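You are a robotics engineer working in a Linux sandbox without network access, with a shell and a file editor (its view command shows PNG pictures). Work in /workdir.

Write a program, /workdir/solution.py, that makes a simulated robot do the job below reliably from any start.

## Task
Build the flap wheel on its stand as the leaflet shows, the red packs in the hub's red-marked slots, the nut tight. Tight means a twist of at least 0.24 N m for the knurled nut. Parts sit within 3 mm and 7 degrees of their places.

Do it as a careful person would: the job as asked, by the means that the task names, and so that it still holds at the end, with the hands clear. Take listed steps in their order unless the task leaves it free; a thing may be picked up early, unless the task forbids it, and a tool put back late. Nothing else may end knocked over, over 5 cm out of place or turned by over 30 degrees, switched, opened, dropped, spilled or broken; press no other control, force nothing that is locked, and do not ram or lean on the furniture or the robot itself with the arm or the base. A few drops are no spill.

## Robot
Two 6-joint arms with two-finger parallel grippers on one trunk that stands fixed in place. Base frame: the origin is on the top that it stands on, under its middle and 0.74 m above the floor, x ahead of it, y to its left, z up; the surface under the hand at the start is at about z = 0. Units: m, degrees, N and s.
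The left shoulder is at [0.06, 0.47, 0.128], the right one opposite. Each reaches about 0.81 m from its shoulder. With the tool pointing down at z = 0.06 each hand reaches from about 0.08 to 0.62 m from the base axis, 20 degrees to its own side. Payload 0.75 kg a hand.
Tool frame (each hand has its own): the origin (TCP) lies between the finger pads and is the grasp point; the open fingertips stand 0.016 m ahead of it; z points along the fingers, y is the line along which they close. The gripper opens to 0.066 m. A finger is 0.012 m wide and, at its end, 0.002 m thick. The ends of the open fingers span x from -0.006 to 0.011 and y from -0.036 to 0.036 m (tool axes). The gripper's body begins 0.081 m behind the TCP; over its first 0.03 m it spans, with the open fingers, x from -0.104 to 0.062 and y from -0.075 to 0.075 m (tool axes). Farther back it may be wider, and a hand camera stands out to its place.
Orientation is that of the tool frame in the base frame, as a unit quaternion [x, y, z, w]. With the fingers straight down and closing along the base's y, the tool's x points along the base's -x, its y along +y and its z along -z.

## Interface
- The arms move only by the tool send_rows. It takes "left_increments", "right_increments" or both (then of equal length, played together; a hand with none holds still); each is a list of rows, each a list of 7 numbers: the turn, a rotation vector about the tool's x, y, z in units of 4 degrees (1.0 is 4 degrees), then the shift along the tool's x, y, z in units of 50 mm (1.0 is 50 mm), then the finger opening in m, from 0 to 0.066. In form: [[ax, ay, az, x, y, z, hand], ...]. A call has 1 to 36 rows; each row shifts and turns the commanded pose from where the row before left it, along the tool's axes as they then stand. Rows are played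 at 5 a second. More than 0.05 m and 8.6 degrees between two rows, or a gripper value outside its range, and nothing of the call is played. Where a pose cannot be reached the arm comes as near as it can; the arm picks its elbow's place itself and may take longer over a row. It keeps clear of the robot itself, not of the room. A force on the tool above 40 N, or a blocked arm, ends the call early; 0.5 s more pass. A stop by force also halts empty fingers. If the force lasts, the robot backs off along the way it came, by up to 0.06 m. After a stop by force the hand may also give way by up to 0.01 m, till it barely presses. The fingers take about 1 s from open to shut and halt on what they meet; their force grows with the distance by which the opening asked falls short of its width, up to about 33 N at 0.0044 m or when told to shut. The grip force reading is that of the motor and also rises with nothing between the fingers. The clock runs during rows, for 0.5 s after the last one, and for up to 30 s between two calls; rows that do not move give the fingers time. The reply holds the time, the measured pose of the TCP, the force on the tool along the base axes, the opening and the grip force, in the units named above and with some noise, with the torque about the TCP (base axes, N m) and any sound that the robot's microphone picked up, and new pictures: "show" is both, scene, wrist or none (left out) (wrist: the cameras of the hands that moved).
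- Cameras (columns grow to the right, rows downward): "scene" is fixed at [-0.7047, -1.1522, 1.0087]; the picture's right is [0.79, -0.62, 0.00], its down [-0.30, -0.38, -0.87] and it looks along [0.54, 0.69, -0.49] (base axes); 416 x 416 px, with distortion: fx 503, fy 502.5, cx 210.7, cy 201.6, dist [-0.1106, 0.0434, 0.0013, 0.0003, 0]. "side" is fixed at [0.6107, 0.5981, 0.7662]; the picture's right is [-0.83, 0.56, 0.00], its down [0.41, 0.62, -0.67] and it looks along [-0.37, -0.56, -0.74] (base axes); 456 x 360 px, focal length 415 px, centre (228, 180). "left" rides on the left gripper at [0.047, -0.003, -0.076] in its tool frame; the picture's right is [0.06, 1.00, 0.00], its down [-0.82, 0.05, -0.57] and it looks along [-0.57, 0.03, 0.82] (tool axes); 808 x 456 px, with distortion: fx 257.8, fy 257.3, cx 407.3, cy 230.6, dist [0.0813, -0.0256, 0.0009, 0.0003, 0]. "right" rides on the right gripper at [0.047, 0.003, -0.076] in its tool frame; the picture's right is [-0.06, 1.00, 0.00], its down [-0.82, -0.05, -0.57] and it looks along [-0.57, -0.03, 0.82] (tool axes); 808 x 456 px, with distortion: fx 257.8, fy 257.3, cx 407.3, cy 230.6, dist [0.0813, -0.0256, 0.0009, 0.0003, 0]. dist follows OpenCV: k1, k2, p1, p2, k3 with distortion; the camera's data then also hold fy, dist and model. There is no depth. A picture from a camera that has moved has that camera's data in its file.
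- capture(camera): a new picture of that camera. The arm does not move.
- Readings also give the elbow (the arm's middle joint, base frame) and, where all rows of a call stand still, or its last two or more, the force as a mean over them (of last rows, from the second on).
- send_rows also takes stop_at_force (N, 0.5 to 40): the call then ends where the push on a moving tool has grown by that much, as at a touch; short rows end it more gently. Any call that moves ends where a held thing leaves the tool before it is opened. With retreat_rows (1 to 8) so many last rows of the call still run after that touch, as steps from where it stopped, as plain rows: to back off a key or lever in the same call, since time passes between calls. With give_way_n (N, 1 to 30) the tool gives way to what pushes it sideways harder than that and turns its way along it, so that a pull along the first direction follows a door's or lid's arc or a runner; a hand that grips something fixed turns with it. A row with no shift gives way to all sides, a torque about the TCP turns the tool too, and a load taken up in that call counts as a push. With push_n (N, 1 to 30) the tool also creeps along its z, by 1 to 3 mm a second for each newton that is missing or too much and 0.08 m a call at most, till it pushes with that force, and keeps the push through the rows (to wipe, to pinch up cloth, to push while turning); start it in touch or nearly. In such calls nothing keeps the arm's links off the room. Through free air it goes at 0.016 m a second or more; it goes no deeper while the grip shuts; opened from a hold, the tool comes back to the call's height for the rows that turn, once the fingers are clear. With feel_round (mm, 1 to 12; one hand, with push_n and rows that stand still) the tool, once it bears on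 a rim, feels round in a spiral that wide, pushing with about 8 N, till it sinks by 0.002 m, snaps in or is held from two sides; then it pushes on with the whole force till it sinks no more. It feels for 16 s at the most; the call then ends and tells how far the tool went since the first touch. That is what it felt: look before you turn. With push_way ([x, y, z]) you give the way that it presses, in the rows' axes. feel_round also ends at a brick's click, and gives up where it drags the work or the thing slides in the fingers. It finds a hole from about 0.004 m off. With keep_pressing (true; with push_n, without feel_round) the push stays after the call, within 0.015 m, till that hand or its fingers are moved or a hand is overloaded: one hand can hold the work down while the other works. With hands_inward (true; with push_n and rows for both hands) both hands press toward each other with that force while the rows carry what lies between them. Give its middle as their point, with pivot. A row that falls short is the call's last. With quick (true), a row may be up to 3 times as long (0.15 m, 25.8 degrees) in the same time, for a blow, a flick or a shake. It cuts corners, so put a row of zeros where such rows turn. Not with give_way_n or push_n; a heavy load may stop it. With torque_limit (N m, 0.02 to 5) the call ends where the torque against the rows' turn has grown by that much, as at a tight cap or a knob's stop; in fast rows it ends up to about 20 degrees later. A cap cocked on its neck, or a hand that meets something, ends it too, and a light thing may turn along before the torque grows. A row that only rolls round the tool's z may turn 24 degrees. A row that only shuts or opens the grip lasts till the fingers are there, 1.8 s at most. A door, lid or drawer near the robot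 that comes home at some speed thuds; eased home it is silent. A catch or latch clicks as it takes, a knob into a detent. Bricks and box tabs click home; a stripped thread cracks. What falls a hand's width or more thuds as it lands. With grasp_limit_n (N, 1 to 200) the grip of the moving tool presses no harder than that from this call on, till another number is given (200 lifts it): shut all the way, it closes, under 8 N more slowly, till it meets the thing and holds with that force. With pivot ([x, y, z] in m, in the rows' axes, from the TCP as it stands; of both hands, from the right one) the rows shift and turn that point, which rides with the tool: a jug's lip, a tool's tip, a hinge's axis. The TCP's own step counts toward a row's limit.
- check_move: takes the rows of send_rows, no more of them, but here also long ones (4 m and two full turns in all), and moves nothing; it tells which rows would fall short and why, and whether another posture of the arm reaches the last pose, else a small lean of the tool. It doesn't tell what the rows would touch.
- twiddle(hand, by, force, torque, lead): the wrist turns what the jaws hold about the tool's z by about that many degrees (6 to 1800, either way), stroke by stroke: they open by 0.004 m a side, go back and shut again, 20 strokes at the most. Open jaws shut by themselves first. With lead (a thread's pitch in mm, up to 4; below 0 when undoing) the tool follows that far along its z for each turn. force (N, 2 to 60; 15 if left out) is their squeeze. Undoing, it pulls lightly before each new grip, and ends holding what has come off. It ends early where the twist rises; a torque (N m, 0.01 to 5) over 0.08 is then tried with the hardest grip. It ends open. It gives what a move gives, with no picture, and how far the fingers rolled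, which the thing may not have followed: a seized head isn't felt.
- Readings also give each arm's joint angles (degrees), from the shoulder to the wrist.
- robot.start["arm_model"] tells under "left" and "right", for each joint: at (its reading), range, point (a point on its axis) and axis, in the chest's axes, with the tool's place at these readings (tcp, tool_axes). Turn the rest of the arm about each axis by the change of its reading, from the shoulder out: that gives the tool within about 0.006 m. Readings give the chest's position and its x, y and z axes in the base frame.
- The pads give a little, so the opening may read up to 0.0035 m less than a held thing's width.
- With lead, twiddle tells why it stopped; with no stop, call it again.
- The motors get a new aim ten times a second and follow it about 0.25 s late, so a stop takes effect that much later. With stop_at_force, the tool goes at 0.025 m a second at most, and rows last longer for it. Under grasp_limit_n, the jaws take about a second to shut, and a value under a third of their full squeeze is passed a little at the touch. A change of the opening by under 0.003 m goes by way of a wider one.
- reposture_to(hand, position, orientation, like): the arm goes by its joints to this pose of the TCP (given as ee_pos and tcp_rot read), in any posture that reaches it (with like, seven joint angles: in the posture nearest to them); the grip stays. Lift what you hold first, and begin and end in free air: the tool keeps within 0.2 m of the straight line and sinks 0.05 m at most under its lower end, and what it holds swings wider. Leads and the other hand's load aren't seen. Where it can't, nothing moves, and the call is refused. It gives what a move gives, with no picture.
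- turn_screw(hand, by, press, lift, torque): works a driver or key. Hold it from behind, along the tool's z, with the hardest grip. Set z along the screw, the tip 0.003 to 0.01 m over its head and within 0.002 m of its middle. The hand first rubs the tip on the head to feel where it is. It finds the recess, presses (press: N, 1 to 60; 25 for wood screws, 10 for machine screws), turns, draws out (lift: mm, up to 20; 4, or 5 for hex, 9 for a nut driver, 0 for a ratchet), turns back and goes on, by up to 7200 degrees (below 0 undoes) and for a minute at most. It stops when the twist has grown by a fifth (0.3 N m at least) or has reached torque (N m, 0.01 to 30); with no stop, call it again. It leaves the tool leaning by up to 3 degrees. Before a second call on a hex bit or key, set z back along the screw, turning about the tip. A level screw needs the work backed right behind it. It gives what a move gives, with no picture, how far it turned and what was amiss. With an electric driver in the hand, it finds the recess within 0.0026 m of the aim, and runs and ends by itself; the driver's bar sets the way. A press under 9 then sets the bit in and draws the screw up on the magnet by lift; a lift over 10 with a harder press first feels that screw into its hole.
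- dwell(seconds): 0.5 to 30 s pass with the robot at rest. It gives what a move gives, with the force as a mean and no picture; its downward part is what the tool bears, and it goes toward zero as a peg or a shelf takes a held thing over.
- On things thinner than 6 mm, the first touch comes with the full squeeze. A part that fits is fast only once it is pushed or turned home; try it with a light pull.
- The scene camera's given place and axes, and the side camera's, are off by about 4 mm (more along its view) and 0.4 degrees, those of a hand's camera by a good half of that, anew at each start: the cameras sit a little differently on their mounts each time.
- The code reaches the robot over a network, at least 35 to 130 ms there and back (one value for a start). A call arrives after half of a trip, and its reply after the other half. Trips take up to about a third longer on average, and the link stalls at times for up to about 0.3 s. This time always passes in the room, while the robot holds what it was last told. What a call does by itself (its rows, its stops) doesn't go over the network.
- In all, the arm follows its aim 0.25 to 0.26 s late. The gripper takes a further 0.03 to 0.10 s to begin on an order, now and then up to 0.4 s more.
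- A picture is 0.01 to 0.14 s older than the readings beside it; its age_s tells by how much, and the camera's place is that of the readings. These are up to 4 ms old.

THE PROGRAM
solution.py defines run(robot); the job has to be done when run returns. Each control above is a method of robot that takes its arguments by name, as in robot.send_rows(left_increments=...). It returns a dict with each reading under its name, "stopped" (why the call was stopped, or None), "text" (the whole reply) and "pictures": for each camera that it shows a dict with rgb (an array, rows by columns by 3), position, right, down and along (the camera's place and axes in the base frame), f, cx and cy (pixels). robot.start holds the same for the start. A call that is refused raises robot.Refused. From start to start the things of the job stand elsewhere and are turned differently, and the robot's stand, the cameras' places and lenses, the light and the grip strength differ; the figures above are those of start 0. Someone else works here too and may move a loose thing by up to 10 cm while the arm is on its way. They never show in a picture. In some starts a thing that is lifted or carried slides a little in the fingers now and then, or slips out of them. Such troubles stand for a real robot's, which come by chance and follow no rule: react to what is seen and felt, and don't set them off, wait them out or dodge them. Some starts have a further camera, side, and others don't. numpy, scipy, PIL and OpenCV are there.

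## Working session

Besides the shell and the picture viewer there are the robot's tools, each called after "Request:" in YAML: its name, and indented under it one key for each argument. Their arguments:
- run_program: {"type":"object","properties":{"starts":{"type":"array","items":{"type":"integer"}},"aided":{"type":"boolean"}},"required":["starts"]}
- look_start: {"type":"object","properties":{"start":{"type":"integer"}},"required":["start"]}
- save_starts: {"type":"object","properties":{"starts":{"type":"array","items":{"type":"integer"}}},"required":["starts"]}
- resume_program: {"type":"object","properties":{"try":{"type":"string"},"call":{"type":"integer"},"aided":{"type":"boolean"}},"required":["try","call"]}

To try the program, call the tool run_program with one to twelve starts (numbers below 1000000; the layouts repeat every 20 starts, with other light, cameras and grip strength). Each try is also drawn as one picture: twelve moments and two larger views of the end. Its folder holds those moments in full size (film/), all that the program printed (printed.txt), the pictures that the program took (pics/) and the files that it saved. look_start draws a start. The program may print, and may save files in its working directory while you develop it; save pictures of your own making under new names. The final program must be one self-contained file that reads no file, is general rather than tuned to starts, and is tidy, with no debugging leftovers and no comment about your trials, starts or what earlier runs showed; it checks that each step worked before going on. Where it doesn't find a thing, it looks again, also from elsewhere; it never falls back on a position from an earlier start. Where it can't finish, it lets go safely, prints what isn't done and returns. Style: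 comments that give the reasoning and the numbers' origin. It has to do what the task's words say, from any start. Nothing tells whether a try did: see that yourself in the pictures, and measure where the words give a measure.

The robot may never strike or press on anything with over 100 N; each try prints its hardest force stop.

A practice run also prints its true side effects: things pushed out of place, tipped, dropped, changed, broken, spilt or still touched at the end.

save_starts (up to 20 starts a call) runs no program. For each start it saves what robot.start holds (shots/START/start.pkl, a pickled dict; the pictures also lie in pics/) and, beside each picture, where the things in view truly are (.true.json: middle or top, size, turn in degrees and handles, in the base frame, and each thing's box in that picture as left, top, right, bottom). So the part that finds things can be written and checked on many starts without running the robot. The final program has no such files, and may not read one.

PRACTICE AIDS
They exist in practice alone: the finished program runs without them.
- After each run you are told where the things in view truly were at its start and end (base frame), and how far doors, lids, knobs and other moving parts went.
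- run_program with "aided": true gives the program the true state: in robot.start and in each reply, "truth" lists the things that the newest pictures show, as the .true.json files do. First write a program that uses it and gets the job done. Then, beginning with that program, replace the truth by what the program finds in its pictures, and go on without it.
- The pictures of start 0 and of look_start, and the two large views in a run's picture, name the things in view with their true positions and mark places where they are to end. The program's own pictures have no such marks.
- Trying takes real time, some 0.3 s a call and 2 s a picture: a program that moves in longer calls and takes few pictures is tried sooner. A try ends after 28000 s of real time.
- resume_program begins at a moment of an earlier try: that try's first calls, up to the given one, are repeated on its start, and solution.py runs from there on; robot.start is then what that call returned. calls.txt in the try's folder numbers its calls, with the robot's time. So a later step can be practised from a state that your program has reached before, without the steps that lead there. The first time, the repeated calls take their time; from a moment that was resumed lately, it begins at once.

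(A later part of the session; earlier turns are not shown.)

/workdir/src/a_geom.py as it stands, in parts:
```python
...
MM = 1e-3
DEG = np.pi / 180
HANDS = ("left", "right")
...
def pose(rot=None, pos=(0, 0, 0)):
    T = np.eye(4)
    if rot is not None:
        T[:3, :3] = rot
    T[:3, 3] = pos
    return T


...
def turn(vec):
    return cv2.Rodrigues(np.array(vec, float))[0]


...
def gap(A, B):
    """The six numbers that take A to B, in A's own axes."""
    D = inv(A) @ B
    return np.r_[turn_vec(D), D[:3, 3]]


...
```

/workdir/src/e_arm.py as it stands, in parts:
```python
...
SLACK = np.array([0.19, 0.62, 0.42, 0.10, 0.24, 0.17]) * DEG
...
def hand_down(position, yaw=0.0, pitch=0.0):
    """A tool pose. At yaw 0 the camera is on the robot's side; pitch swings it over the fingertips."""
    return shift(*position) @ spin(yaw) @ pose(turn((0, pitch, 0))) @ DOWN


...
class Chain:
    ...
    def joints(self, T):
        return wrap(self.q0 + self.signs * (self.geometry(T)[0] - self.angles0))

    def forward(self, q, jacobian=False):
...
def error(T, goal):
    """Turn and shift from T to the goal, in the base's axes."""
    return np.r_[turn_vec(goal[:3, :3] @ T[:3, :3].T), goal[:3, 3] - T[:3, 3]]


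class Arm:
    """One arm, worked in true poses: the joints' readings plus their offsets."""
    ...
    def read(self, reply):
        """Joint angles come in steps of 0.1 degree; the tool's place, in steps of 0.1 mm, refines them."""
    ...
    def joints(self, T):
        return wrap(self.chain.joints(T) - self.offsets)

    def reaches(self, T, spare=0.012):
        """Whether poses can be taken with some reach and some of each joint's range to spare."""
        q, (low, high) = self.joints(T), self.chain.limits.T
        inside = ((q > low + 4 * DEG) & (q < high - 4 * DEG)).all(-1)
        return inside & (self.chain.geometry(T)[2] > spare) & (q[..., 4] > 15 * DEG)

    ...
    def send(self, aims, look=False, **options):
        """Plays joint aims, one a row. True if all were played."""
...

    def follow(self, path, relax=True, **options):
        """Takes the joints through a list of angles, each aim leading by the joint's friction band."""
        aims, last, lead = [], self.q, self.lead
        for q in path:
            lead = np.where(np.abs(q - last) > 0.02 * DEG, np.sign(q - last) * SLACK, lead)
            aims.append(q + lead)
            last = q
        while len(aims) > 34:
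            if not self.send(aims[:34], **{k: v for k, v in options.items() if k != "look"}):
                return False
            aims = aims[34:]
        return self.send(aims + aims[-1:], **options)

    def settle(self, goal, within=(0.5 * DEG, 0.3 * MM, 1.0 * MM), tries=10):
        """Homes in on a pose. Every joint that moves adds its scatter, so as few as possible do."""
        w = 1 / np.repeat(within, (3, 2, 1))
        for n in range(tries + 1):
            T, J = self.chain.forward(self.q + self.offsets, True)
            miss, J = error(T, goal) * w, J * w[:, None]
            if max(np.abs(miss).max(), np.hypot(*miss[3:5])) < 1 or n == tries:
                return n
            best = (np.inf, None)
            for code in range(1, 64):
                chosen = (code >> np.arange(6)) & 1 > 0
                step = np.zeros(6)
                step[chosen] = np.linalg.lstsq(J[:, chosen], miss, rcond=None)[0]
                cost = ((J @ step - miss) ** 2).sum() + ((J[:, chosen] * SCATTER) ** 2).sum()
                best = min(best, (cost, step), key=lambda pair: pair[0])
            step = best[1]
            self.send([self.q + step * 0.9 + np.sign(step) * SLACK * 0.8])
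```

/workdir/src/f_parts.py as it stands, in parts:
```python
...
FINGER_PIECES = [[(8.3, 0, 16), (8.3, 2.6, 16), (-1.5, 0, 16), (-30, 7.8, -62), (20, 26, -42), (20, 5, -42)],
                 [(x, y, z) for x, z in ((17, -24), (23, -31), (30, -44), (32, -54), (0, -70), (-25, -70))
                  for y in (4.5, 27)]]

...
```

View /workdir/start0/pics/000_scene.png

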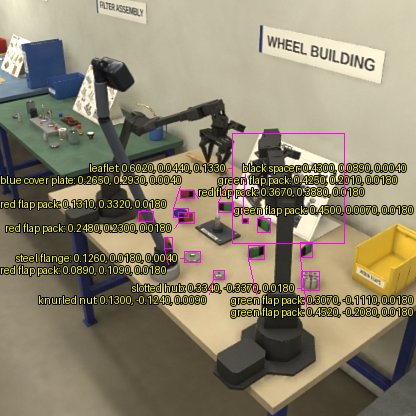

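View /workdir/start0/pics/000_left.png

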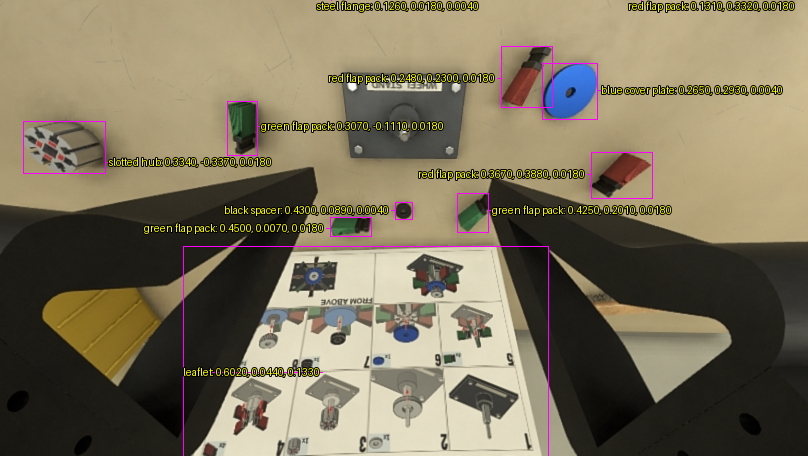

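```bash
cd /workdir; cat dev/shapes0.py; cat dev/an2.py; cat dev/mont.py; cat dev/reg.py; ls shots/0 shots/0/pics; cat shots/0/pics/000_scene.true.json | head -c 2500
```

```text
D=dict(px=50,py=75,ph=8, bx=38,by=63,br=5,bh=12, lx0=-44,lx1=-31,ly=45, bossr=18,bossz=30, sq=6.2,sqz=72,sqt=4.5,sqz2=75,studr=4,studz=112,tipr=3,tipz=114,
 hr=27.5,hh=36,hs=6.8,c0=14.6,c1=22.4,cw=4.4,nw=2.2,m0=8.2,m1=13.6,mw=3.6,
 r0=-28.5,r1=-22.5,rw=3.5,kw=1.5,k0=-15.5,k1=-9.5,cl=4.5,pkh=35,f1=27.5,fw0=4,fw1=7,
 fr=29,fh=8,fi=9.8,fi2=10.5,cr=29,ch=8,ci=4.5,ci2=5.3,sr=13,sh=8,si=4.5,nr=16,nh=17,ni=4.8,no=17)
def mk(D):
    d=type('o',(),{k:v*MM for k,v in D.items()}); S={}
    def seg(s,pts,z,n,cue=ANY,closed=True):
        for a,b in list(zip(pts,np.roll(pts,-1,0)))[:None if closed else -1]:
            s.spacing=np.linalg.norm(b-a)/n; s.outline([a,b],z,cue,False)
    class Sh(Shape):
        n=8
        def edge(self,a,b,*k,**kw):
            self.spacing=np.linalg.norm(np.subtract(b,a))/(self.n if abs(a[2]-b[2])<1e-9 else self.nv); Shape.edge(self,a,b,*k,**kw)
    s=Sh(1); s.n=30;s.nv=3; s.prism(box(-d.px,d.px,-d.py,d.py),0,d.ph,DARK,rims=(True,True))
    s.n=10; s.outline(box(d.lx0,d.lx1,-d.ly,d.ly),d.ph,LIGHT)
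    for a in (-1,1):
        for b in (-1,1):
            s.n=2; s.prism(ring(d.br,6,(a*d.bx,b*d.by)),d.ph,d.bh,LIGHT,rims=(False,True),sides=False)
    s.n=1;s.nv=6; s.prism(ring(d.bossr),d.ph,d.bossz,smooth=True)
    s.n=4;s.nv=12; s.prism(box(-d.sq,d.sq,-d.sq,d.sq),d.bossz,d.sqz)
    s.n=1;s.nv=12; s.prism(ring(d.studr,24),d.sqz,d.studz,smooth=True,rims=(False,False))
    s.prism(ring(d.tipr,12),d.studz,d.tipz,sides=False,rims=(False,True))
    S['stand']=s.done()
    s=Sh(1); s.n=1;s.nv=10; s.prism(ring(d.hr,64),0,d.hh,smooth=True,skip=[i for i in range(64) if i%8==7])
    s.n=5; s.outline(box(-d.hs,d.hs,-d.hs,d.hs),d.hh)
    s.n=3
    for k in range(8):
        e=np.sqrt(d.hr**2-d.nw**2)
        s.outline(turned([(e,d.nw),(d.c1,d.nw),(d.c1,d.cw),(d.c0,d.cw),(d.c0,-d.cw),(d.c1,-d.cw),(d.c1,-d.nw),(e,-d.nw)],k*np.pi/4),d.hh,closed=False)
        if k%2==0: s.outline(turned(box(d.m0,d.m1,-d.mw,d.mw),k*np.pi/4),d.hh,RED)
    S['hub']=s.done()
    for nm,cue in (('red',RED),('green',GREEN)):
        s=Sh(1); s.n=4;s.nv=12
        s.prism(box(d.r0,d.r1,-d.rw,d.rw),0,d.pkh,DARK); s.prism(box(d.r1,d.k0,-d.kw,d.kw),0,d.pkh,DARK,skip=(1,3),sides=False)
        s.prism(box(d.k0,d.k1,-d.cl,d.cl),0,d.pkh,DARK); s.n=12
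        s.prism([(d.k1,-d.fw0),(d.f1,-d.fw1),(d.f1,d.fw1),(d.k1,d.fw0)],0,d.pkh,cue,skip=(3,))
        S[nm]=s.done()
    for nm,(r,h,i,cue) in dict(flange=(d.fr,d.fh,d.fi,ANY),cover=(d.cr,d.ch,d.ci,BLUE),spacer=(d.sr,d.sh,d.si,DARK),nut=(d.nr,d.nh,d.ni,ANY)).items():
        s=Sh(1); s.n=1;s.nv=3; s.prism(ring(r),0,h,cue,smooth=True); s.outline(ring(i,24),h); S[nm]=s.done()
    return S
NAME={'steel flange':'flange','slotted hub':'hub','red flap pack':'red','green flap pack':'green','blue cover plate':'cover','black spacer':'spacer','knurled nut':'nut'}
def truth(s):
    th={}
    for f in glob.glob(f'/workdir/shots/{s}/pics/*.true.json'):
        for t in json.load(open(f))['things']:
            if t['name'] in NAME: th[(t['name'],tuple(t['centre']))]=(NAME[t['name']],shift(t['centre'][0],t['centre'][1],0)@spin(t['yaw']*DEG))
    return [th[k] for k in sorted(th)]
def fingers(w):
    s=Shape(2*MM)
    for sg in (-1,1):
        m=np.array([1,sg,1]); o=np.array([0,w/2,0])
        A,B,C,O,A2=np.array([(8.24,0,16),(-1.45,0,16),(-17.5,4.41,-28.2),(16.2,18.8,-23.2),(8.24,2.55,16)])*MM
        for a,b,n,inw in ((A,B,5,(0,1,-1)),(B,C,24,(1,1,0)),(A2,O,24,(-1,-1,0))):
            for t in np.linspace(0.08,0.95,n) if n>5 else np.linspace(.2,.8,n):
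                s.rows.append(np.r_[(a+t*(b-a)+o)*m,unit((b-a)*m),-UP,-UP,np.array(inw)*m,DARK,0,0])
    return s.done()
def darkmask(v):
    m=(v.soft.max(2)<62).astype(np.uint8); m[:150]=0
    m=cv2.morphologyEx(m,cv2.MORPH_OPEN,np.ones((9,9)))
    n,l=cv2.connectedComponents(m); keep=np.isin(l,[k for k in (l[440,20],l[440,790]) if k])
    v.blocked=cv2.dilate(keep.astype(np.uint8),np.ones((13,13)))>0
exec(open('/workdir/dev/lib.py').read()); exec(open('/workdir/dev/kin0.py').read())
from scipy.optimize import least_squares
log=pickle.load(open('/workdir/runs/004_start0/log.pkl','rb'))
out=pickle.load(open('/workdir/dev/an1.pkl','rb'))
np.set_printoptions(formatter={'float':lambda x:'%5.2f'%x})
for h in HANDS:
    K=Kin(log[0][2],h); L=[o for o in out if o['h']==h]; L=L[:1]+L[48:]
    X=np.mean([inv(o['Tm'])@o['C0'] for o in L],0)
    print(h,'fk-vs-read',np.abs([gap(K.fk(o['qr']),o['Tm']) for o in L]).max(0)/([DEG]*3+[MM]*3))
    def grav(q):
        F,fr=K.frames(q); ms=[(fr[1][1]*.5+fr[2][1]*.5,.8,1),(fr[2][1]*.5+fr[4][1]*.5,.7,2),(apply(F,[0,0,-.12]),.9,5)]
        return np.array([sum(m*np.cross(p-fr[j][1],[0,0,-9.8])@fr[j][0] for p,m,k in ms if k>=j) for j in range(6)])
    for o in L: o['g']=grav(o['qr'])
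    def pred(x,o):
        dq=x[:6]*DEG+x[12:18]*DEG*o['g']
        return K.fk(o['qr']+dq)@inv(K.fk(o['qr']))@o['C0']@nudge(x[6:12]*([DEG]*3+[MM]*3))
    for name,sg in (('offsets',1e-6),('+sag',1)):
        sig=np.r_[[3]*6,[.25]*3,2,2,4,[sg]*6]
        def res(x): return np.concatenate([np.linalg.solve(np.linalg.cholesky(o['cov']+np.diag([(.05*DEG)**2]*3+[(.2*MM)**2]*3)),gap(o['C'],pred(x,o))) for o in L]+[x/sig])
        r=least_squares(res,np.zeros(18),loss='soft_l1',x_scale=sig)
        E=np.array([gap(o['C'],pred(r.x,o))/([DEG]*3+[MM]*3) for o in L])
        print(name,r.x,'rms',np.sqrt(np.mean(E**2,0)))
    for o,e in zip(L,E):
        P=pred(r.x,o); print(o['i'],'%.2f'%o['qual'],np.round(o['qr']/DEG).astype(int).tolist(),turn_vec(o['C']@inv(P))/DEG,(o['C']-P)[:3,3]*1e3)
import sys,cv2,numpy as np
# usage: mont.py out cols scale x0,y0,x1,y1 files...
out,cols,sc,box=sys.argv[1],int(sys.argv[2]),float(sys.argv[3]),sys.argv[4]
ims=[]
for f in sys.argv[5:]:
    b=box
    if '@' in f: f,b=f.split('@')
    im=cv2.imread(f)
    if b!='-':
        x0,y0,x1,y1=map(int,b.split(',')); im=im[y0:y1,x0:x1]
    im=cv2.resize(im,None,fx=sc,fy=sc,interpolation=cv2.INTER_CUBIC if sc>1 else cv2.INTER_AREA)
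    cv2.putText(im,f.split('/')[-1][:-4],(3,14),0,.5,(0,255,255),1)
    ims.append(im)
H=max(i.shape[0] for i in ims);W=max(i.shape[1] for i in ims)
ims=[cv2.copyMakeBorder(i,0,H-i.shape[0],0,W-i.shape[1],0) for i in ims]
while len(ims)%cols: ims.append(np.zeros_like(ims[0]))
cv2.imwrite(out,np.vstack([np.hstack(ims[i:i+cols]) for i in range(0,len(ims),cols)]))
def merged(S,objs):
    m=Shape(1); rows=[]
    for n,T in objs:
        s=S[n]; R=T[:3,:3]
        rows.append(np.c_[apply(T,s.P),s.along@R.T,s.face@R.T,s.other@R.T,s.inward@R.T,s.cue,s.smooth,s.tag])
        for A,b in s.solids: A2=A@R.T; m.solids.append((A2,b+A2@T[:3,3]))
    m.rows=np.vstack(rows); return m.done()
def register(v,C,world,wide=True,top=4):
    T0=inv(C); e=Edges(v,world,T0)
    if len(e)<30: return C,0
    c=np.median(apply(T0,e.P),0); out=[]
    for rz in np.arange(-6,6.1,2) if wide else (0,):
      for rx in (-4,0,4) if wide else (0,):
        for ry in (-4,0,4) if wide else (0,):
            T=shift(*c)@nudge([rx*DEG,ry*DEG,rz*DEG,0,0,0])@shift(*-c)@T0
            k=c[2]; g=lattice((.13*k,.013*k),(.13*k,.013*k),(.012,.012)); sc=scan(e,T,g,2.5); out.append((sc.max(),shift(*g[sc.argmax()])@T))
    out.sort(key=lambda a:-a[0]); best=None
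    for sc,T in out[:top]:
        f=Fit(lambda x:[(v,world,shift(*c)@nudge(x)@shift(*-c)@T)],[4*DEG]*3+[.01]*3,(10,7,5,3,2))
        if best is None or f.quality[0]>best.quality[0]: best=f
    return inv(best.poses[0]),best.quality[0]
shots/0:
pics
start.pkl

shots/0/pics:
000_left.json
000_left.png
000_left.true.json
000_right.json
000_right.png
000_right.true.json
000_scene.json
000_scene.png
000_scene.true.json
000_side.json
000_side.png
000_side.true.json
{"time_s": 0.0, "things": [{"name": "steel flange", "centre": [0.126, 0.018, 0.004], "size": [0.058, 0.058, 0.008], "yaw": -14.0, "tilt": 0, "foot_top_z": [0.0, 0.008], "box": [184, 251, 200, 262]}, {"name": "slotted hub", "centre": [0.334, -0.337, 0.018], "size": [0.055, 0.055, 0.036], "yaw": -46.0, "tilt": 0, "foot_top_z": [0.0, 0.036], "box": [301, 271, 319, 290]}, {"name": "red flap pack", "centre": [0.248, 0.23, 0.018], "size": [0.057, 0.015, 0.035], "yaw": -21.0, "tilt": 0, "foot_top_z": [0.0, 0.035], "box": [178, 212, 194, 223]}, {"name": "green flap pack", "centre": [0.45, 0.007, 0.018], "size": [0.057, 0.015, 0.035], "yaw": -86.0, "tilt": 0, "foot_top_z": [0.0, 0.035], "box": [257, 218, 270, 232]}, {"name": "red flap pack", "centre": [0.367, 0.388, 0.018], "size": [0.057, 0.015, 0.035], "yaw": 148.0, "tilt": 0, "foot_top_z": [0.0, 0.035], "box": [180, 190, 194, 198]}, {"name": "green flap pack", "centre": [0.307, -0.111, 0.018], "size": [0.057, 0.015, 0.035], "yaw": 165.0, "tilt": 0, "foot_top_z": [0.0, 0.035], "box": [248, 245, 264, 259]}, {"name": "red flap pack", "centre": [0.089, 0.109, 0.018], "size": [0.057, 0.015, 0.035], "yaw": 75.0, "tilt": 0, "foot_top_z": [0.0, 0.035], "box": [164, 237, 172, 248]}, {"name": "green flap pack", "centre": [0.425, 0.201, 0.018], "size": [0.057, 0.015, 0.035], "yaw":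 -40.0, "tilt": 0, "foot_top_z": [0.0, 0.035], "box": [218, 202, 233, 212]}, {"name": "red flap pack", "centre": [0.131, 0.332, 0.018], "size": [0.057, 0.015, 0.035], "yaw": 140.0, "tilt": 0, "foot_top_z": [0.0, 0.035], "box": [138, 211, 153, 221]}, {"name": "green flap pack", "centre": [0.452, -0.208, 0.018], "size": [0.057, 0.015, 0.035], "yaw": 8.0, "tilt": 0, "foot_top_z": [0.0, 0.035], "box": [300, 242, 312, 257]}, {"name": "blue cover plate", "centre": [0.265, 0.293, 0.004], "size": [0.058, 0.058, 0.008], "yaw": 179.0, "tilt": 0, "foot_top_z": [0.0, 0.008], "box": [173, 208, 188, 217]}, {"name": "black spacer", "centre": [0.43, 0.089, 0.004], "size": [0.026, 0.026, 0.008], "yaw": 3.0, "tilt": 0, "foot_top_z": [0.0, 0.008], "box": [242, 218, 248, 223]}, {"name": "knurled nut", "centre": [0.13, -0.124, 0.009], "size": [0.034, 0.034, 0.017], "yaw": 95.0, "tilt": 0, "foot_top_z": [0.0, 0.017], "box": [213, 270, 224, 279]}, {"name": "leaflet", "centre": [0.602, 0.044, 0.133], "size": [0.42, 0.193, 0.265], "yaw": -88.0, "tilt": 0, "foot_top_z": [0.0, 0.265], "box": [232, 133, 344, 243]}]}
```

```bash
cd /workdir; cat > /tmp/p.py <<'EOF'
import re
s=open('src/e_arm.py').read()
old=s[s.index("    def follow(self, path"):s.index("    def settle(")]
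new='''    def solve(self, T):
        """The closed form's posture, with its last 0.3 mm mended by a step of Newton's."""
        q = self.joints(T)
        there, J = self.chain.forward(q + self.offsets, True)
        return q + np.linalg.lstsq(J, error(there, T), rcond=1e-3)[0]

    def straight(self, goal, start=None):
        """Postures along the straight way to a pose."""
        start = self.T if start is None else start
        way = error(start, goal)
        n = int(max(np.linalg.norm(way[3:]) / (10 * MM), np.linalg.norm(way[:3]) / (5 * DEG))) + 1
        return [self.solve(pose(turn(way[:3] * t) @ start[:3, :3], start[:3, 3] + way[3:] * t))
                for t in np.arange(1, n + 1) / n]

    def follow(self, path, pace=30 * MM, **options):
        """Takes the joints along a path, at most `pace` a row, with a soft start and end."""
        path = np.array([self.q] + list(path))
        poses = [self.chain.forward(q) for q in path]
        steps = np.array([gap(a, b) for a, b in zip(poses, poses[1:])])
        rows = np.maximum(np.linalg.norm(steps[:, 3:], axis=1) / pace, np.linalg.norm(steps[:, :3], axis=1) / (7 * DEG))
        along = np.r_[0, np.cumsum(rows + 1e-9)]
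        n = int(np.ceil(along[-1])) + 2
        speed = np.minimum(np.minimum(np.arange(1, n + 1), np.arange(n, 0, -1)), 3)
        aims, last, lead = [], self.q, self.lead
        for s in np.cumsum(speed) / speed.sum() * along[-1]:
            q = np.array([np.interp(s, along, column) for column in path.T])
            lead = np.where(np.abs(q - last) > 0.02 * DEG, np.sign(q - last) * SLACK, lead)
            aims.append(q + lead)
            last = q
        while len(aims) > 35:
            if not self.send(aims[:30], **{k: v for k, v in options.items() if k != "look"}):
                return False
            aims = aims[30:]
        return self.send(aims + aims[-1:], **options)

    def swing(self, q, start=None):
        """Postures along the way on which all joints turn evenly."""
        start = self.q if start is None else start
        return list(np.linspace(start, q, int(np.abs(q - start).max() / (3 * DEG)) + 2)[1:])

'''
s=s.replace(old,new)
s=s.replace('''from a hold''','from a hold')
open('src/e_arm.py','w').write(s)
s=open('src/f_parts.py').read()
s=s.replace('''                 [(x, y, z) for x, z in ((17, -24), (23, -31), (30, -44), (32, -54), (0, -70), (-25, -70))
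                  for y in (4.5, 27)]]''','''                 [(x, y, z) for x, z in ((15.5, -24), (21, -31), (27, -44), (29, -54), (0, -70), (-25, -70))
                  for y in (4.5, 27 if z > -60 else 40)]]''')
open('src/f_parts.py','w').write(s)
EOF
python3 /tmp/p.py
cat > dev/survey_run.py <<'EOF'

import pickle
def run(robot):
    arms={h:Arm(robot,h) for h in HANDS}
    log=[]
    def keep(h,reply,name):
        a=arms[h]; log.append(dict(hand=h,name=name,q=a.q.copy(),width=a.width,picture=reply['pictures'][h],text=reply['text'][:300],stopped=reply.get('stopped')))
    for h in HANDS: keep(h,robot.start,'start')
    for h,s in (('left',1),('right',-1)):
        a=arms[h]; a.follow(a.swing(a.solve(hand_down((0.27,0.36*s,0.25)))))
    for h,s in (('left',1),('right',-1)):
        a=arms[h]
        for name,(p,yaw,pitch) in dict(A=((0.27,0.24,0.24),0,33),B=((0.31,0.22,0.24),0,5),C=((0.34,0.26,0.24),10,-22),
                                       D=((0.27,0.16,0.20),-70,0),E=((0.24,0.13,0.21),-150,12),F=((0.22,0.12,0.19),20,10)).items():
            ok=a.follow(a.swing(a.solve(hand_down((p[0],p[1]*s,p[2]),yaw*s*DEG,pitch*DEG))),look=True)
            keep(h,a.reply,name)
            if not ok: print(h,name,'short',a.reply['text'][:200])
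        a.follow(a.swing(a.solve(hand_down((0.27,0.36*s,0.25)))))
    pickle.dump((robot.start,log),open('log.pkl','wb'))
EOF
cat > dev/t2.py <<'EOF'
exec(open('/workdir/dev/lib.py').read())
class R: pass
r=R(); r.start=pickle.load(open('/workdir/shots/0/start.pkl','rb'))
for h,s in (('left',1),('right',-1)):
    a=Arm(r,h)
    for name,(p,yaw,pitch) in dict(P=((0.27,0.36,0.25),0,0),A=((0.27,0.24,0.24),0,33),B=((0.31,0.22,0.24),0,5),C=((0.34,0.26,0.24),10,-22),
                                       D=((0.27,0.16,0.20),-70,0),E=((0.24,0.13,0.21),-150,12),F=((0.22,0.12,0.19),20,10)).items():
        T=hand_down((p[0],p[1]*s,p[2]),yaw*s*DEG,pitch*DEG)
        print(h,name,a.reaches(T),np.round(a.solve(T)/DEG))
    print(a.chain.limits.T/DEG, a.chain.wrist, a.chain.upper,a.chain.fore)
for s in range(20):
    st=pickle.load(open(f'/workdir/shots/{s}/start.pkl','rb')); print(s,st['left_ee_pos'],st['right_ee_pos'],list(st['pictures']),st['chest position'])
EOF
python3 dev/t2.py
```

```text
left P True [ 28. -23. 109.   0.  94.  28.]
left A True [ 36.   7.  86.  20. 114.  40.]
left B True [43.  1. 86.  3. 96. 43.]
left C True [ 47. -10. 102. -19.  77.  60.]
left D True [ 56.   3.  92.  -0.  85. -14.]
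left E True [ 68.   6.  87. -12.  89. -81.]
left F True [60.  6. 90. 10. 85. 79.]
[[-175. -104.    2. -175. -105. -175.]
 [ 175.   70.  178.  175.  126.  175.]] [-0.0001 -0.     -0.1997] 0.30584036685826804 0.30010108297038846
right P True [ 28. -23. 109.   0.  94.  28.]
right A True [ 36.   7.  86.  20. 114.  40.]
right B True [43.  1. 86.  3. 96. 43.]
right C True [ 47. -10. 102. -19.  77.  60.]
right D True [ 56.   3.  92.  -0.  85. -14.]
right E True [ 68.   6.  87. -12.  89. -81.]
right F True [60.  6. 90. 10. 85. 79.]
[[-175. -104.    2. -175. -105. -175.]
 [ 175.   70.  178.  175.  126.  175.]] [-0.0001  0.     -0.1997] 0.3058898658014024 0.2999864996962363
0 [0.277, 0.0825, 0.2923] [0.3201, -0.1481, 0.2562] ['scene', 'right', 'left', 'side'] [-0.0, 0.0002, 0.128]
1 [0.3387, 0.3466, 0.2575] [0.2865, -0.0323, 0.2548] ['scene', 'right', 'left', 'side'] [-0.0001, -0.0002, 0.128]
2 [0.3357, 0.1074, 0.2556] [0.2591, -0.1272, 0.2949] ['scene', 'right', 'left', 'side'] [0.0, -0.0, 0.1278]
3 [0.3962, 0.4698, 0.284] [0.3329, -0.3879, 0.2901] ['scene', 'right', 'left', 'side'] [-0.0001, -0.0001, 0.128]
4 [0.2867, 0.0294, 0.2553] [0.2953, -0.1937, 0.2568] ['scene', 'right', 'left', 'side'] [-0.0, -0.0001, 0.128]
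5 [0.2876, 0.0234, 0.2549] [0.2947, -0.1939, 0.2568] ['scene', 'right', 'left', 'side'] [-0.0002, -0.0, 0.1281]
6 [0.304, 0.1806, 0.2566] [0.3431, -0.0835, 0.2553] ['scene', 'right', 'left', 'side'] [-0.0, -0.0001, 0.1281]
7 [0.3457, 0.0699, 0.2583] [0.2961, -0.1926, 0.2777] ['scene', 'right', 'left', 'side'] [-0.0, -0.0001, 0.1281]
8 [0.3278, 0.1304, 0.2563] [0.3366, -0.1047, 0.2557] ['scene', 'right', 'left', 'side'] [-0.0, -0.0001, 0.128]
9 [0.2848, 0.0418, 0.2555] [0.3073, -0.1738, 0.2931] ['scene', 'right', 'left', 'side'] [-0.0, -0.0001, 0.128]
10 [0.2672, 0.1088, 0.2851] [0.3122, -0.1644, 0.2565] ['scene', 'right', 'left', 'side'] [-0.0, 0.0001, 0.128]
11 [0.3367, 0.433, 0.301] [0.3006, -0.4699, 0.325] ['scene', 'right', 'left', 'side'] [0.0, 0.0001, 0.128]
12 [0.2864, 0.0341, 0.2551] [0.3399, -0.2415, 0.2564] ['scene', 'right', 'left', 'side'] [-0.0, -0.0, 0.128]
13 [0.2773, 0.0792, 0.2952] [0.2977, -0.1892, 0.2827] ['scene', 'right', 'left', 'side'] [-0.0001, 0.0, 0.128]
14 [0.2798, 0.0709, 0.2927] [0.3136, -0.1619, 0.2564] ['scene', 'right', 'left', 'side'] [0.0, -0.0001, 0.1281]
15 [0.313, 0.1637, 0.2821] [0.3288, -0.1265, 0.256] ['scene', 'right', 'left', 'side'] [0.0002, 0.0001, 0.128]
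16 [0.3814, 0.4471, 0.2571] [0.2884, -0.0231, 0.2566] ['scene', 'right', 'left', 'side'] [0.0001, 0.0, 0.128]
17 [0.31, 0.3303, 0.3247] [0.3007, -0.4699, 0.3252] ['scene', 'right', 'left', 'side'] [-0.0001, 0.0001, 0.128]
18 [0.3155, 0.1582, 0.2559] [0.3231, -0.1423, 0.2564] ['scene', 'right', 'left', 'side'] [0.0001, -0.0001, 0.1279]
19 [0.3005, 0.4698, 0.3227] [0.2923, -0.4553, 0.328] ['scene', 'right', 'left', 'side'] [0.0001, 0.0001, 0.1281]
```

```bash
cd /workdir; cat src/*.py dev/survey_run.py > solution.py
```

```text
(no output)
```

Request:
run_program:
  starts: [0,1,2,3,4,5,6,7,8,9]

```text
start 0: the program ran to its end; ended at 52 s after 16 calls; force stops 0; side effects: none; picture: runs/009_start0/film.png
truly, at the start (base frame, m): steel flange middle [0.126, 0.018, 0.004], turned -14.0 degrees; slotted hub middle [0.334, -0.337, 0.018], turned -46.0 degrees; red flap pack middle [0.248, 0.23, 0.018], turned -21.0 degrees; green flap pack middle [0.45, 0.007, 0.018], turned -86.0 degrees; red flap pack middle [0.367, 0.388, 0.018], turned 148.0 degrees; green flap pack middle [0.307, -0.111, 0.018], turned 165.0 degrees; red flap pack middle [0.089, 0.109, 0.018], turned 75.0 degrees; green flap pack middle [0.425, 0.201, 0.018], turned -40.0 degrees; red flap pack middle [0.131, 0.332, 0.018], turned 140.0 degrees; green flap pack middle [0.452, -0.208, 0.018], turned 8.0 degrees; blue cover plate middle [0.265, 0.293, 0.004], turned 179.0 degrees; black spacer middle [0.43, 0.089, 0.004], turned 3.0 degrees; knurled nut middle [0.13, -0.124, 0.009], turned 95.0 degrees; leaflet middle [0.602, 0.044, 0.133], turned -88.0 degrees
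truly, at the end (base frame, m): steel flange middle [0.126, 0.018, 0.004], turned -14.0 degrees; slotted hub middle [0.334, -0.337, 0.018], turned -46.0 degrees; red flap pack middle [0.248, 0.23, 0.018], turned -21.0 degrees; green flap pack middle [0.45, 0.007, 0.018], turned -86.0 degrees; red flap pack middle [0.367, 0.388, 0.018], turned 148.0 degrees; green flap pack middle [0.307, -0.111, 0.018], turned 165.0 degrees; red flap pack middle [0.089, 0.109, 0.018], turned 75.0 degrees; green flap pack middle [0.425, 0.201, 0.018], turned -40.0 degrees; red flap pack middle [0.131, 0.332, 0.018], turned 140.0 degrees; green flap pack middle [0.452, -0.208, 0.018], turned 8.0 degrees; blue cover plate middle [0.265, 0.293, 0.004], turned 179.0 degrees; black spacer middle [0.43, 0.089, 0.004], turned 3.0 degrees; knurled nut middle [0.13, -0.124, 0.009], turned 95.0 degrees; parts bin middle [0.58, -0.47, 0.063], turned -90.0 degrees

start 1: the program ran to its end; ended at 51 s after 16 calls; force stops 0; side effects: none; picture: runs/009_start1/film.png
truly, at the start (base frame, m): steel flange middle [0.201, 0.368, 0.004], turned 66.0 degrees; slotted hub middle [0.126, -0.203, 0.018], turned -115.0 degrees; red flap pack middle [0.448, 0.159, 0.018], turned -90.0 degrees; green flap pack middle [0.334, 0.172, 0.018], turned -1.0 degrees; red flap pack middle [0.437, 0.336, 0.018], turned -112.0 degrees; green flap pack middle [0.318, -0.226, 0.018], turned 64.0 degrees; red flap pack middle [0.209, 0.136, 0.018], turned -113.0 degrees; green flap pack middle [0.144, 0.005, 0.018], turned 13.0 degrees; red flap pack middle [0.29, 0.427, 0.018], turned 126.0 degrees; green flap pack middle [0.442, -0.008, 0.018], turned 94.0 degrees; blue cover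 plate middle [0.337, 0.309, 0.004], turned -45.0 degrees; black spacer middle [0.064, -0.047, 0.004], turned -81.0 degrees; knurled nut middle [0.357, -0.087, 0.009], turned -83.0 degrees; leaflet middle [0.593, 0.128, 0.133], turned -96.0 degrees; wire brush middle [0.61, 0.57, 0.02], turned -82.0 degrees
truly, at the end (base frame, m): steel flange middle [0.201, 0.368, 0.004], turned 66.0 degrees; slotted hub middle [0.126, -0.203, 0.018], turned -115.0 degrees; red flap pack middle [0.448, 0.159, 0.018], turned -90.0 degrees; green flap pack middle [0.334, 0.172, 0.018], turned -1.0 degrees; red flap pack middle [0.437, 0.336, 0.018], turned -112.0 degrees; green flap pack middle [0.318, -0.226, 0.018], turned 64.0 degrees; red flap pack middle [0.209, 0.136, 0.018], turned -113.0 degrees; green flap pack middle [0.144, 0.005, 0.018], turned 13.0 degrees; red flap pack middle [0.29, 0.427, 0.018], turned 126.0 degrees; green flap pack middle [0.442, -0.008, 0.018], turned 94.0 degrees; blue cover plate middle [0.337, 0.309, 0.004], turned -45.0 degrees; black spacer middle [0.064, -0.047, 0.004], turned -81.0 degrees; knurled nut middle [0.357, -0.087, 0.009], turned -83.0 degrees; parts bin middle [0.58, -0.47, 0.063], turned -90.0 degrees; leaflet middle [0.593, 0.128, 0.133], turned -96.0 degrees; wire brush middle [0.61, 0.57, 0.02], turned -82.0 degrees

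start 2: the program ran to its end; ended at 52 s after 16 calls; force stops 0; side effects: none; picture: runs/009_start2/film.png
truly, at the start (base frame, m): steel flange middle [0.146, 0.107, 0.004], turned -58.0 degrees; slotted hub middle [0.332, -0.353, 0.018], turned -63.0 degrees; red flap pack middle [0.101, -0.054, 0.018], turned 13.0 degrees; green flap pack middle [0.148, -0.125, 0.018], turned 89.0 degrees; red flap pack middle [0.128, 0.223, 0.018], turned -145.0 degrees; green flap pack middle [0.343, -0.155, 0.018], turned 155.0 degrees; red flap pack middle [0.391, 0.067, 0.018], turned -120.0 degrees; green flap pack middle [0.452, 0.054, 0.018], turned -93.0 degrees; red flap pack middle [0.405, 0.157, 0.018], turned -29.0 degrees; green flap pack middle [0.373, -0.09, 0.018], turned 174.0 degrees; blue cover plate middle [0.301, 0.339, 0.004], turned -6.0 degrees; black spacer middle [0.462, -0.006, 0.004], turned -89.0 degrees; knurled nut middle [0.219, -0.037, 0.009], turned 47.0 degrees; leaflet middle [0.607, -0.054, 0.133], turned -90.0 degrees
truly, at the end (base frame, m): steel flange middle [0.146, 0.107, 0.004], turned -58.0 degrees; slotted hub middle [0.332, -0.353, 0.018], turned -63.0 degrees; red flap pack middle [0.101, -0.054, 0.018], turned 13.0 degrees; green flap pack middle [0.148, -0.125, 0.018], turned 89.0 degrees; red flap pack middle [0.128, 0.223, 0.018], turned -145.0 degrees; green flap pack middle [0.343, -0.155, 0.018], turned 155.0 degrees; red flap pack middle [0.391, 0.067, 0.018], turned -120.0 degrees; green flap pack middle [0.452, 0.054, 0.018], turned -93.0 degrees; red flap pack middle [0.405, 0.157, 0.018], turned -29.0 degrees; green flap pack middle [0.373, -0.09, 0.018], turned 174.0 degrees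; blue cover plate middle [0.301, 0.339, 0.004], turned -6.0 degrees; black spacer middle [0.462, -0.006, 0.004], turned -89.0 degrees; knurled nut middle [0.219, -0.037, 0.009], turned 47.0 degrees; wire brush middle [0.61, 0.47, 0.02], turned -82.0 degrees; parts bin middle [0.58, -0.57, 0.063], turned -90.0 degrees

start 3: the program ran to its end; ended at 51 s after 16 calls; force stops 0; side effects: none; picture: runs/009_start3/film.png
truly, at the start (base frame, m): steel flange middle [0.328, 0.201, 0.004], turned -86.0 degrees; slotted hub middle [0.241, 0.114, 0.018], turned -117.0 degrees; red flap pack middle [0.09, 0.054, 0.018], turned 17.0 degrees; green flap pack middle [0.099, -0.209, 0.018], turned -174.0 degrees; red flap pack middle [0.156, -0.029, 0.018], turned -49.0 degrees; green flap pack middle [0.347, -0.301, 0.018], turned 91.0 degrees; red flap pack middle [0.375, -0.024, 0.018], turned 27.0 degrees; green flap pack middle [0.313, -0.149, 0.018], turned -80.0 degrees; red flap pack middle [0.309, 0.396, 0.018], turned 100.0 degrees; green flap pack middle [0.322, -0.423, 0.018], turned 145.0 degrees; blue cover plate middle [0.441, 0.243, 0.004], turned 128.0 degrees; black spacer middle [0.401, 0.051, 0.004], turned 89.0 degrees; knurled nut middle [0.073, -0.154, 0.009], turned 128.0 degrees; wire brush middle [0.61, 0.47, 0.02], turned -82.0 degrees; parts bin middle [0.58, -0.57, 0.063], turned -90.0 degrees; leaflet middle [0.579, -0.11, 0.133], turned -82.0 degrees
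truly, at the end (base frame, m): steel flange middle [0.328, 0.201, 0.004], turned -86.0 degrees; slotted hub middle [0.241, 0.114, 0.018], turned -117.0 degrees; red flap pack middle [0.09, 0.054, 0.018], turned 17.0 degrees; green flap pack middle [0.099, -0.209, 0.018], turned -174.0 degrees; red flap pack middle [0.156, -0.029, 0.018], turned -49.0 degrees; green flap pack middle [0.347, -0.301, 0.018], turned 91.0 degrees; red flap pack middle [0.375, -0.024, 0.018], turned 27.0 degrees; green flap pack middle [0.313, -0.149, 0.018], turned -80.0 degrees; red flap pack middle [0.309, 0.396, 0.018], turned 100.0 degrees; green flap pack middle [0.322, -0.423, 0.018], turned 145.0 degrees; blue cover plate middle [0.441, 0.243, 0.004], turned 128.0 degrees; black spacer middle [0.401, 0.051, 0.004], turned 89.0 degrees; knurled nut middle [0.073, -0.154, 0.009], turned 128.0 degrees; wire brush middle [0.61, 0.47, 0.02], turned -82.0 degrees; leaflet middle [0.579, -0.11, 0.133], turned -82.0 degrees; parts bin middle [0.58, -0.57, 0.063], turned -90.0 degrees

start 4: the program ran to its end; ended at 52 s after 16 calls; force stops 0; side effects: none; picture: runs/009_start4/film.png
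truly, at the start (base frame, m): steel flange middle [0.226, -0.224, 0.004], turned -89.0 degrees; slotted hub middle [0.303, 0.13, 0.018], turned -141.0 degrees; red flap pack middle [0.192, 0.155, 0.018], turned -92.0 degrees; green flap pack middle [0.051, -0.26, 0.018], turned 16.0 degrees; red flap pack middle [0.06, -0.072, 0.018], turned 66.0 degrees; green flap pack middle [0.331, -0.281, 0.018], turned 157.0 degrees; red flap pack middle [0.201, 0.27, 0.018], turned -145.0 degrees; green flap pack middle [0.142, -0.005, 0.018], turned -41.0 degrees; red flap pack middle [0.277, 0.277, 0.018], turned -74.0 degrees; green flap pack middle [0.36, -0.03, 0.018], turned -133.0 degrees; blue cover plate middle [0.09, 0.113, 0.004], turned -120.0 degrees; black spacer middle [0.34, -0.228, 0.004], turned 84.0 degrees; knurled nut middle [0.303, -0.134, 0.009], turned -36.0 degrees; leaflet middle [0.551, -0.028, 0.133], turned -87.0 degrees
truly, at the end (base frame, m): steel flange middle [0.226, -0.224, 0.004], turned -89.0 degrees; slotted hub middle [0.303, 0.13, 0.018], turned -141.0 degrees; red flap pack middle [0.192, 0.155, 0.018], turned -92.0 degrees; green flap pack middle [0.051, -0.26, 0.018], turned 16.0 degrees; red flap pack middle [0.06, -0.072, 0.018], turned 66.0 degrees; green flap pack middle [0.331, -0.281, 0.018], turned 157.0 degrees; red flap pack middle [0.201, 0.27, 0.018], turned -145.0 degrees; green flap pack middle [0.142, -0.005, 0.018], turned -41.0 degrees; red flap pack middle [0.277, 0.277, 0.018], turned -74.0 degrees; green flap pack middle [0.36, -0.03, 0.018], turned -133.0 degrees; blue cover plate middle [0.09, 0.113, 0.004], turned -120.0 degrees; black spacer middle [0.34, -0.228, 0.004], turned 84.0 degrees; knurled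 nut middle [0.303, -0.134, 0.009], turned -36.0 degrees; wire brush middle [0.56, 0.47, 0.02], turned -82.0 degrees; parts bin middle [0.53, -0.57, 0.063], turned -90.0 degrees

start 5: the program ran to its end; ended at 53 s after 16 calls; force stops 0; side effects: none; picture: runs/009_start5/film.png
truly, at the start (base frame, m): steel flange middle [0.128, 0.285, 0.004], turned 64.0 degrees; slotted hub middle [0.132, -0.32, 0.018], turned 137.0 degrees; red flap pack middle [0.17, 0.123, 0.018], turned -129.0 degrees; green flap pack middle [0.209, -0.33, 0.018], turned -105.0 degrees; red flap pack middle [0.3, 0.18, 0.018], turned 124.0 degrees; green flap pack middle [0.076, -0.109, 0.018], turned 32.0 degrees; red flap pack middle [0.403, 0.125, 0.018], turned 99.0 degrees; green flap pack middle [0.214, -0.207, 0.018], turned -174.0 degrees; red flap pack middle [0.342, 0.057, 0.018], turned -32.0 degrees; green flap pack middle [0.403, -0.236, 0.018], turned -89.0 degrees; blue cover plate middle [0.118, -0.028, 0.004], turned 84.0 degrees; black spacer middle [0.155, -0.115, 0.004], turned 86.0 degrees; knurled nut middle [0.343, -0.184, 0.009], turned 159.0 degrees; leaflet middle [0.561, -0.027, 0.133], turned -92.0 degrees
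truly, at the end (base frame, m): steel flange middle [0.128, 0.285, 0.004], turned 64.0 degrees; slotted hub middle [0.132, -0.32, 0.018], turned 137.0 degrees; red flap pack middle [0.17, 0.123, 0.018], turned -129.0 degrees; green flap pack middle [0.209, -0.33, 0.018], turned -105.0 degrees; red flap pack middle [0.3, 0.18, 0.018], turned 124.0 degrees; green flap pack middle [0.076, -0.109, 0.018], turned 32.0 degrees; red flap pack middle [0.403, 0.125, 0.018], turned 99.0 degrees; green flap pack middle [0.214, -0.207, 0.018], turned -174.0 degrees; red flap pack middle [0.342, 0.057, 0.018], turned -32.0 degrees; green flap pack middle [0.403, -0.236, 0.018], turned -89.0 degrees; blue cover plate middle [0.118, -0.028, 0.004], turned 84.0 degrees; black spacer middle [0.155, -0.115, 0.004], turned 86.0 degrees; knurled nut middle [0.343, -0.184, 0.009], turned 159.0 degrees; wire brush middle [0.56, 0.42, 0.02], turned -82.0 degrees; parts bin middle [0.53, -0.62, 0.063], turned -90.0 degrees

start 6: the program ran to its end; ended at 52 s after 16 calls; force stops 0; side effects: none; picture: runs/009_start6/film.png
truly, at the start (base frame, m): steel flange middle [0.138, 0.094, 0.004], turned 114.0 degrees; slotted hub middle [0.056, -0.111, 0.018], turned 85.0 degrees; red flap pack middle [0.119, 0.25, 0.018], turned -20.0 degrees; green flap pack middle [0.282, 0.204, 0.018], turned 172.0 degrees; red flap pack middle [0.224, 0.212, 0.018], turned 95.0 degrees; green flap pack middle [0.113, -0.013, 0.018], turned -3.0 degrees; red flap pack middle [0.39, 0.265, 0.018], turned -99.0 degrees; green flap pack middle [0.347, -0.035, 0.018], turned -130.0 degrees; red flap pack middle [0.357, 0.081, 0.018], turned 76.0 degrees; green flap pack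 middle [0.286, -0.118, 0.018], turned 18.0 degrees; blue cover plate middle [0.288, 0.362, 0.004], turned -20.0 degrees; black spacer middle [0.236, -0.067, 0.004], turned 17.0 degrees; knurled nut middle [0.092, -0.211, 0.009], turned 156.0 degrees; leaflet middle [0.552, 0.092, 0.133], turned -87.0 degrees
truly, at the end (base frame, m): steel flange middle [0.138, 0.094, 0.004], turned 114.0 degrees; slotted hub middle [0.056, -0.111, 0.018], turned 85.0 degrees; red flap pack middle [0.119, 0.25, 0.018], turned -20.0 degrees; green flap pack middle [0.282, 0.204, 0.018], turned 172.0 degrees; red flap pack middle [0.224, 0.212, 0.018], turned 95.0 degrees; green flap pack middle [0.113, -0.013, 0.018], turned -3.0 degrees; red flap pack middle [0.39, 0.265, 0.018], turned -99.0 degrees; green flap pack middle [0.347, -0.035, 0.018], turned -130.0 degrees; red flap pack middle [0.357, 0.081, 0.018], turned 76.0 degrees; green flap pack middle [0.286, -0.118, 0.018], turned 18.0 degrees; blue cover plate middle [0.288, 0.362, 0.004], turned -20.0 degrees; black spacer middle [0.236, -0.067, 0.004], turned 17.0 degrees; knurled nut middle [0.092, -0.211, 0.009], turned 156.0 degrees; parts bin middle [0.53, -0.47, 0.063], turned -90.0 degrees; wire brush middle [0.56, 0.57, 0.02], turned -82.0 degrees; leaflet middle [0.552, 0.092, 0.133], turned -87.0 degrees

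start 7: the program ran to its end; ended at 52 s after 16 calls; force stops 0; side effects: none; picture: runs/009_start7/film.png
truly, at the start (base frame, m): steel flange middle [0.165, 0.265, 0.004], turned -111.0 degrees; slotted hub middle [0.025, -0.145, 0.018], turned 5.0 degrees; red flap pack middle [0.179, 0.15, 0.018], turned 160.0 degrees; green flap pack middle [0.184, 0.045, 0.018], turned 154.0 degrees; red flap pack middle [0.313, 0.074, 0.018], turned 4.0 degrees; green flap pack middle [0.218, -0.351, 0.018], turned 79.0 degrees; red flap pack middle [0.425, -0.081, 0.018], turned 16.0 degrees; green flap pack middle [0.372, -0.016, 0.018], turned -34.0 degrees; red flap pack middle [0.386, 0.181, 0.018], turned -39.0 degrees; green flap pack middle [0.317, -0.278, 0.018], turned -66.0 degrees; blue cover plate middle [0.286, 0.228, 0.004], turned -113.0 degrees; black spacer middle [0.234, -0.141, 0.004], turned -174.0 degrees; knurled nut middle [0.338, -0.171, 0.009], turned 143.0 degrees; leaflet middle [0.6, 0.03, 0.133], turned -90.0 degrees
truly, at the end (base frame, m): steel flange middle [0.165, 0.265, 0.004], turned -111.0 degrees; slotted hub middle [0.025, -0.145, 0.018], turned 5.0 degrees; red flap pack middle [0.179, 0.15, 0.018], turned 160.0 degrees; green flap pack middle [0.184, 0.045, 0.018], turned 154.0 degrees; red flap pack middle [0.313, 0.074, 0.018], turned 4.0 degrees; green flap pack middle [0.218, -0.351, 0.018], turned 79.0 degrees; red flap pack middle [0.425, -0.081, 0.018], turned 16.0 degrees; green flap pack middle [0.372, -0.016, 0.018], turned -34.0 degrees; red flap pack middle [0.386, 0.181, 0.018], turned -39.0 degrees; green flap pack middle [0.317, -0.278, 0.018], turned -66.0 degrees; blue cover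 plate middle [0.286, 0.228, 0.004], turned -113.0 degrees; black spacer middle [0.234, -0.141, 0.004], turned -174.0 degrees; knurled nut middle [0.338, -0.171, 0.009], turned 143.0 degrees; wire brush middle [0.61, 0.47, 0.02], turned -82.0 degrees; parts bin middle [0.58, -0.57, 0.063], turned -90.0 degrees

start 8: the program ran to its end; ended at 52 s after 16 calls; force stops 0; side effects: none; picture: runs/009_start8/film.png
truly, at the start (base frame, m): steel flange middle [0.296, 0.15, 0.004], turned 13.0 degrees; slotted hub middle [0.377, -0.359, 0.018], turned 147.0 degrees; red flap pack middle [0.431, 0.272, 0.018], turned 25.0 degrees; green flap pack middle [0.4, -0.015, 0.018], turned -126.0 degrees; red flap pack middle [0.168, 0.05, 0.018], turned -151.0 degrees; green flap pack middle [0.162, -0.089, 0.018], turned 171.0 degrees; red flap pack middle [0.378, 0.091, 0.018], turned -22.0 degrees; green flap pack middle [0.34, -0.178, 0.018], turned 117.0 degrees; red flap pack middle [0.396, 0.165, 0.018], turned -66.0 degrees; green flap pack middle [0.144, -0.173, 0.018], turned 67.0 degrees; blue cover plate middle [0.148, 0.224, 0.004], turned 170.0 degrees; black spacer middle [0.174, 0.156, 0.004], turned -39.0 degrees; knurled nut middle [0.148, -0.009, 0.009], turned 24.0 degrees; leaflet middle [0.582, -0.061, 0.133], turned -96.0 degrees
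truly, at the end (base frame, m): steel flange middle [0.296, 0.15, 0.004], turned 13.0 degrees; slotted hub middle [0.377, -0.359, 0.018], turned 147.0 degrees; red flap pack middle [0.431, 0.272, 0.018], turned 25.0 degrees; green flap pack middle [0.4, -0.015, 0.018], turned -126.0 degrees; red flap pack middle [0.168, 0.05, 0.018], turned -151.0 degrees; green flap pack middle [0.162, -0.089, 0.018], turned 171.0 degrees; red flap pack middle [0.378, 0.091, 0.018], turned -22.0 degrees; green flap pack middle [0.34, -0.178, 0.018], turned 117.0 degrees; red flap pack middle [0.396, 0.165, 0.018], turned -66.0 degrees; green flap pack middle [0.144, -0.173, 0.018], turned 67.0 degrees; blue cover plate middle [0.148, 0.224, 0.004], turned 170.0 degrees; black spacer middle [0.174, 0.156, 0.004], turned -39.0 degrees; knurled nut middle [0.148, -0.009, 0.009], turned 24.0 degrees; wire brush middle [0.61, 0.47, 0.02], turned -82.0 degrees; parts bin middle [0.58, -0.57, 0.063], turned -90.0 degrees

start 9: the program ran to its end; ended at 51 s after 16 calls; force stops 0; side effects: none; picture: runs/009_start9/film.png
truly, at the start (base frame, m): steel flange middle [0.104, -0.08, 0.004], turned 58.0 degrees; slotted hub middle [0.203, 0.084, 0.018], turned 157.0 degrees; red flap pack middle [0.249, 0.226, 0.018], turned 58.0 degrees; green flap pack middle [0.545, -0.245, 0.018], turned -72.0 degrees; red flap pack middle [0.436, 0.029, 0.018], turned 178.0 degrees; green flap pack middle [0.278, -0.292, 0.018], turned 23.0 degrees; red flap pack middle [0.33, 0.15, 0.018], turned 66.0 degrees; green flap pack middle [0.458, -0.216, 0.018], turned -138.0 degrees; red flap pack middle [0.394, 0.152, 0.018], turned -105.0 degrees; green flap pack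 middle [0.367, -0.039, 0.018], turned -50.0 degrees; blue cover plate middle [0.331, -0.148, 0.004], turned 115.0 degrees; black spacer middle [0.234, -0.232, 0.004], turned 123.0 degrees; knurled nut middle [0.252, -0.161, 0.009], turned 144.0 degrees; leaflet middle [0.606, 0.058, 0.133], turned -87.0 degrees
truly, at the end (base frame, m): steel flange middle [0.104, -0.08, 0.004], turned 58.0 degrees; slotted hub middle [0.203, 0.084, 0.018], turned 157.0 degrees; red flap pack middle [0.249, 0.226, 0.018], turned 58.0 degrees; green flap pack middle [0.545, -0.245, 0.018], turned -72.0 degrees; red flap pack middle [0.436, 0.029, 0.018], turned 178.0 degrees; green flap pack middle [0.278, -0.292, 0.018], turned 23.0 degrees; red flap pack middle [0.33, 0.15, 0.018], turned 66.0 degrees; green flap pack middle [0.458, -0.216, 0.018], turned -138.0 degrees; red flap pack middle [0.394, 0.152, 0.018], turned -105.0 degrees; green flap pack middle [0.367, -0.039, 0.018], turned -50.0 degrees; blue cover plate middle [0.331, -0.148, 0.004], turned 115.0 degrees; black spacer middle [0.234, -0.232, 0.004], turned 123.0 degrees; knurled nut middle [0.252, -0.161, 0.009], turned 144.0 degrees; wire brush middle [0.61, 0.47, 0.02], turned -82.0 degrees; parts bin middle [0.58, -0.57, 0.063], turned -90.0 degrees
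```

```bash
cd /workdir; ls -la --time-style=full-iso runs/*/log.pkl | tail -12
```

```text
-rw-r--r-- 1 agent agent   3628116 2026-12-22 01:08:24.946218585 +0000 runs/006_start0/log.pkl
-rw-r--r-- 1 agent agent   3529891 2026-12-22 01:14:49.179541932 +0000 runs/007_start0/log.pkl
-rw-r--r-- 1 agent agent  16503686 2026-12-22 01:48:50.538334544 +0000 runs/009_start0/log.pkl
-rw-r--r-- 1 agent agent  16503693 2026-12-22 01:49:17.274335822 +0000 runs/009_start1/log.pkl
-rw-r--r-- 1 agent agent  16503689 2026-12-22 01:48:43.926334228 +0000 runs/009_start2/log.pkl
-rw-r--r-- 1 agent agent  16503693 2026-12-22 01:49:20.730335987 +0000 runs/009_start3/log.pkl
-rw-r--r-- 1 agent agent  16503686 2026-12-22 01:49:18.730335891 +0000 runs/009_start4/log.pkl
-rw-r--r-- 1 agent agent  16503685 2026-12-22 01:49:28.022336336 +0000 runs/009_start5/log.pkl
-rw-r--r-- 1 agent agent  16503692 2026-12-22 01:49:52.806337520 +0000 runs/009_start6/log.pkl
-rw-r--r-- 1 agent agent  16503696 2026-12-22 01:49:48.986337338 +0000 runs/009_start7/log.pkl
-rw-r--r-- 1 agent agent  16503697 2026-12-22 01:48:43.314334198 +0000 runs/009_start8/log.pkl
-rw-r--r-- 1 agent agent  16503694 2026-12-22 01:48:45.518334304 +0000 runs/009_start9/log.pkl
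```

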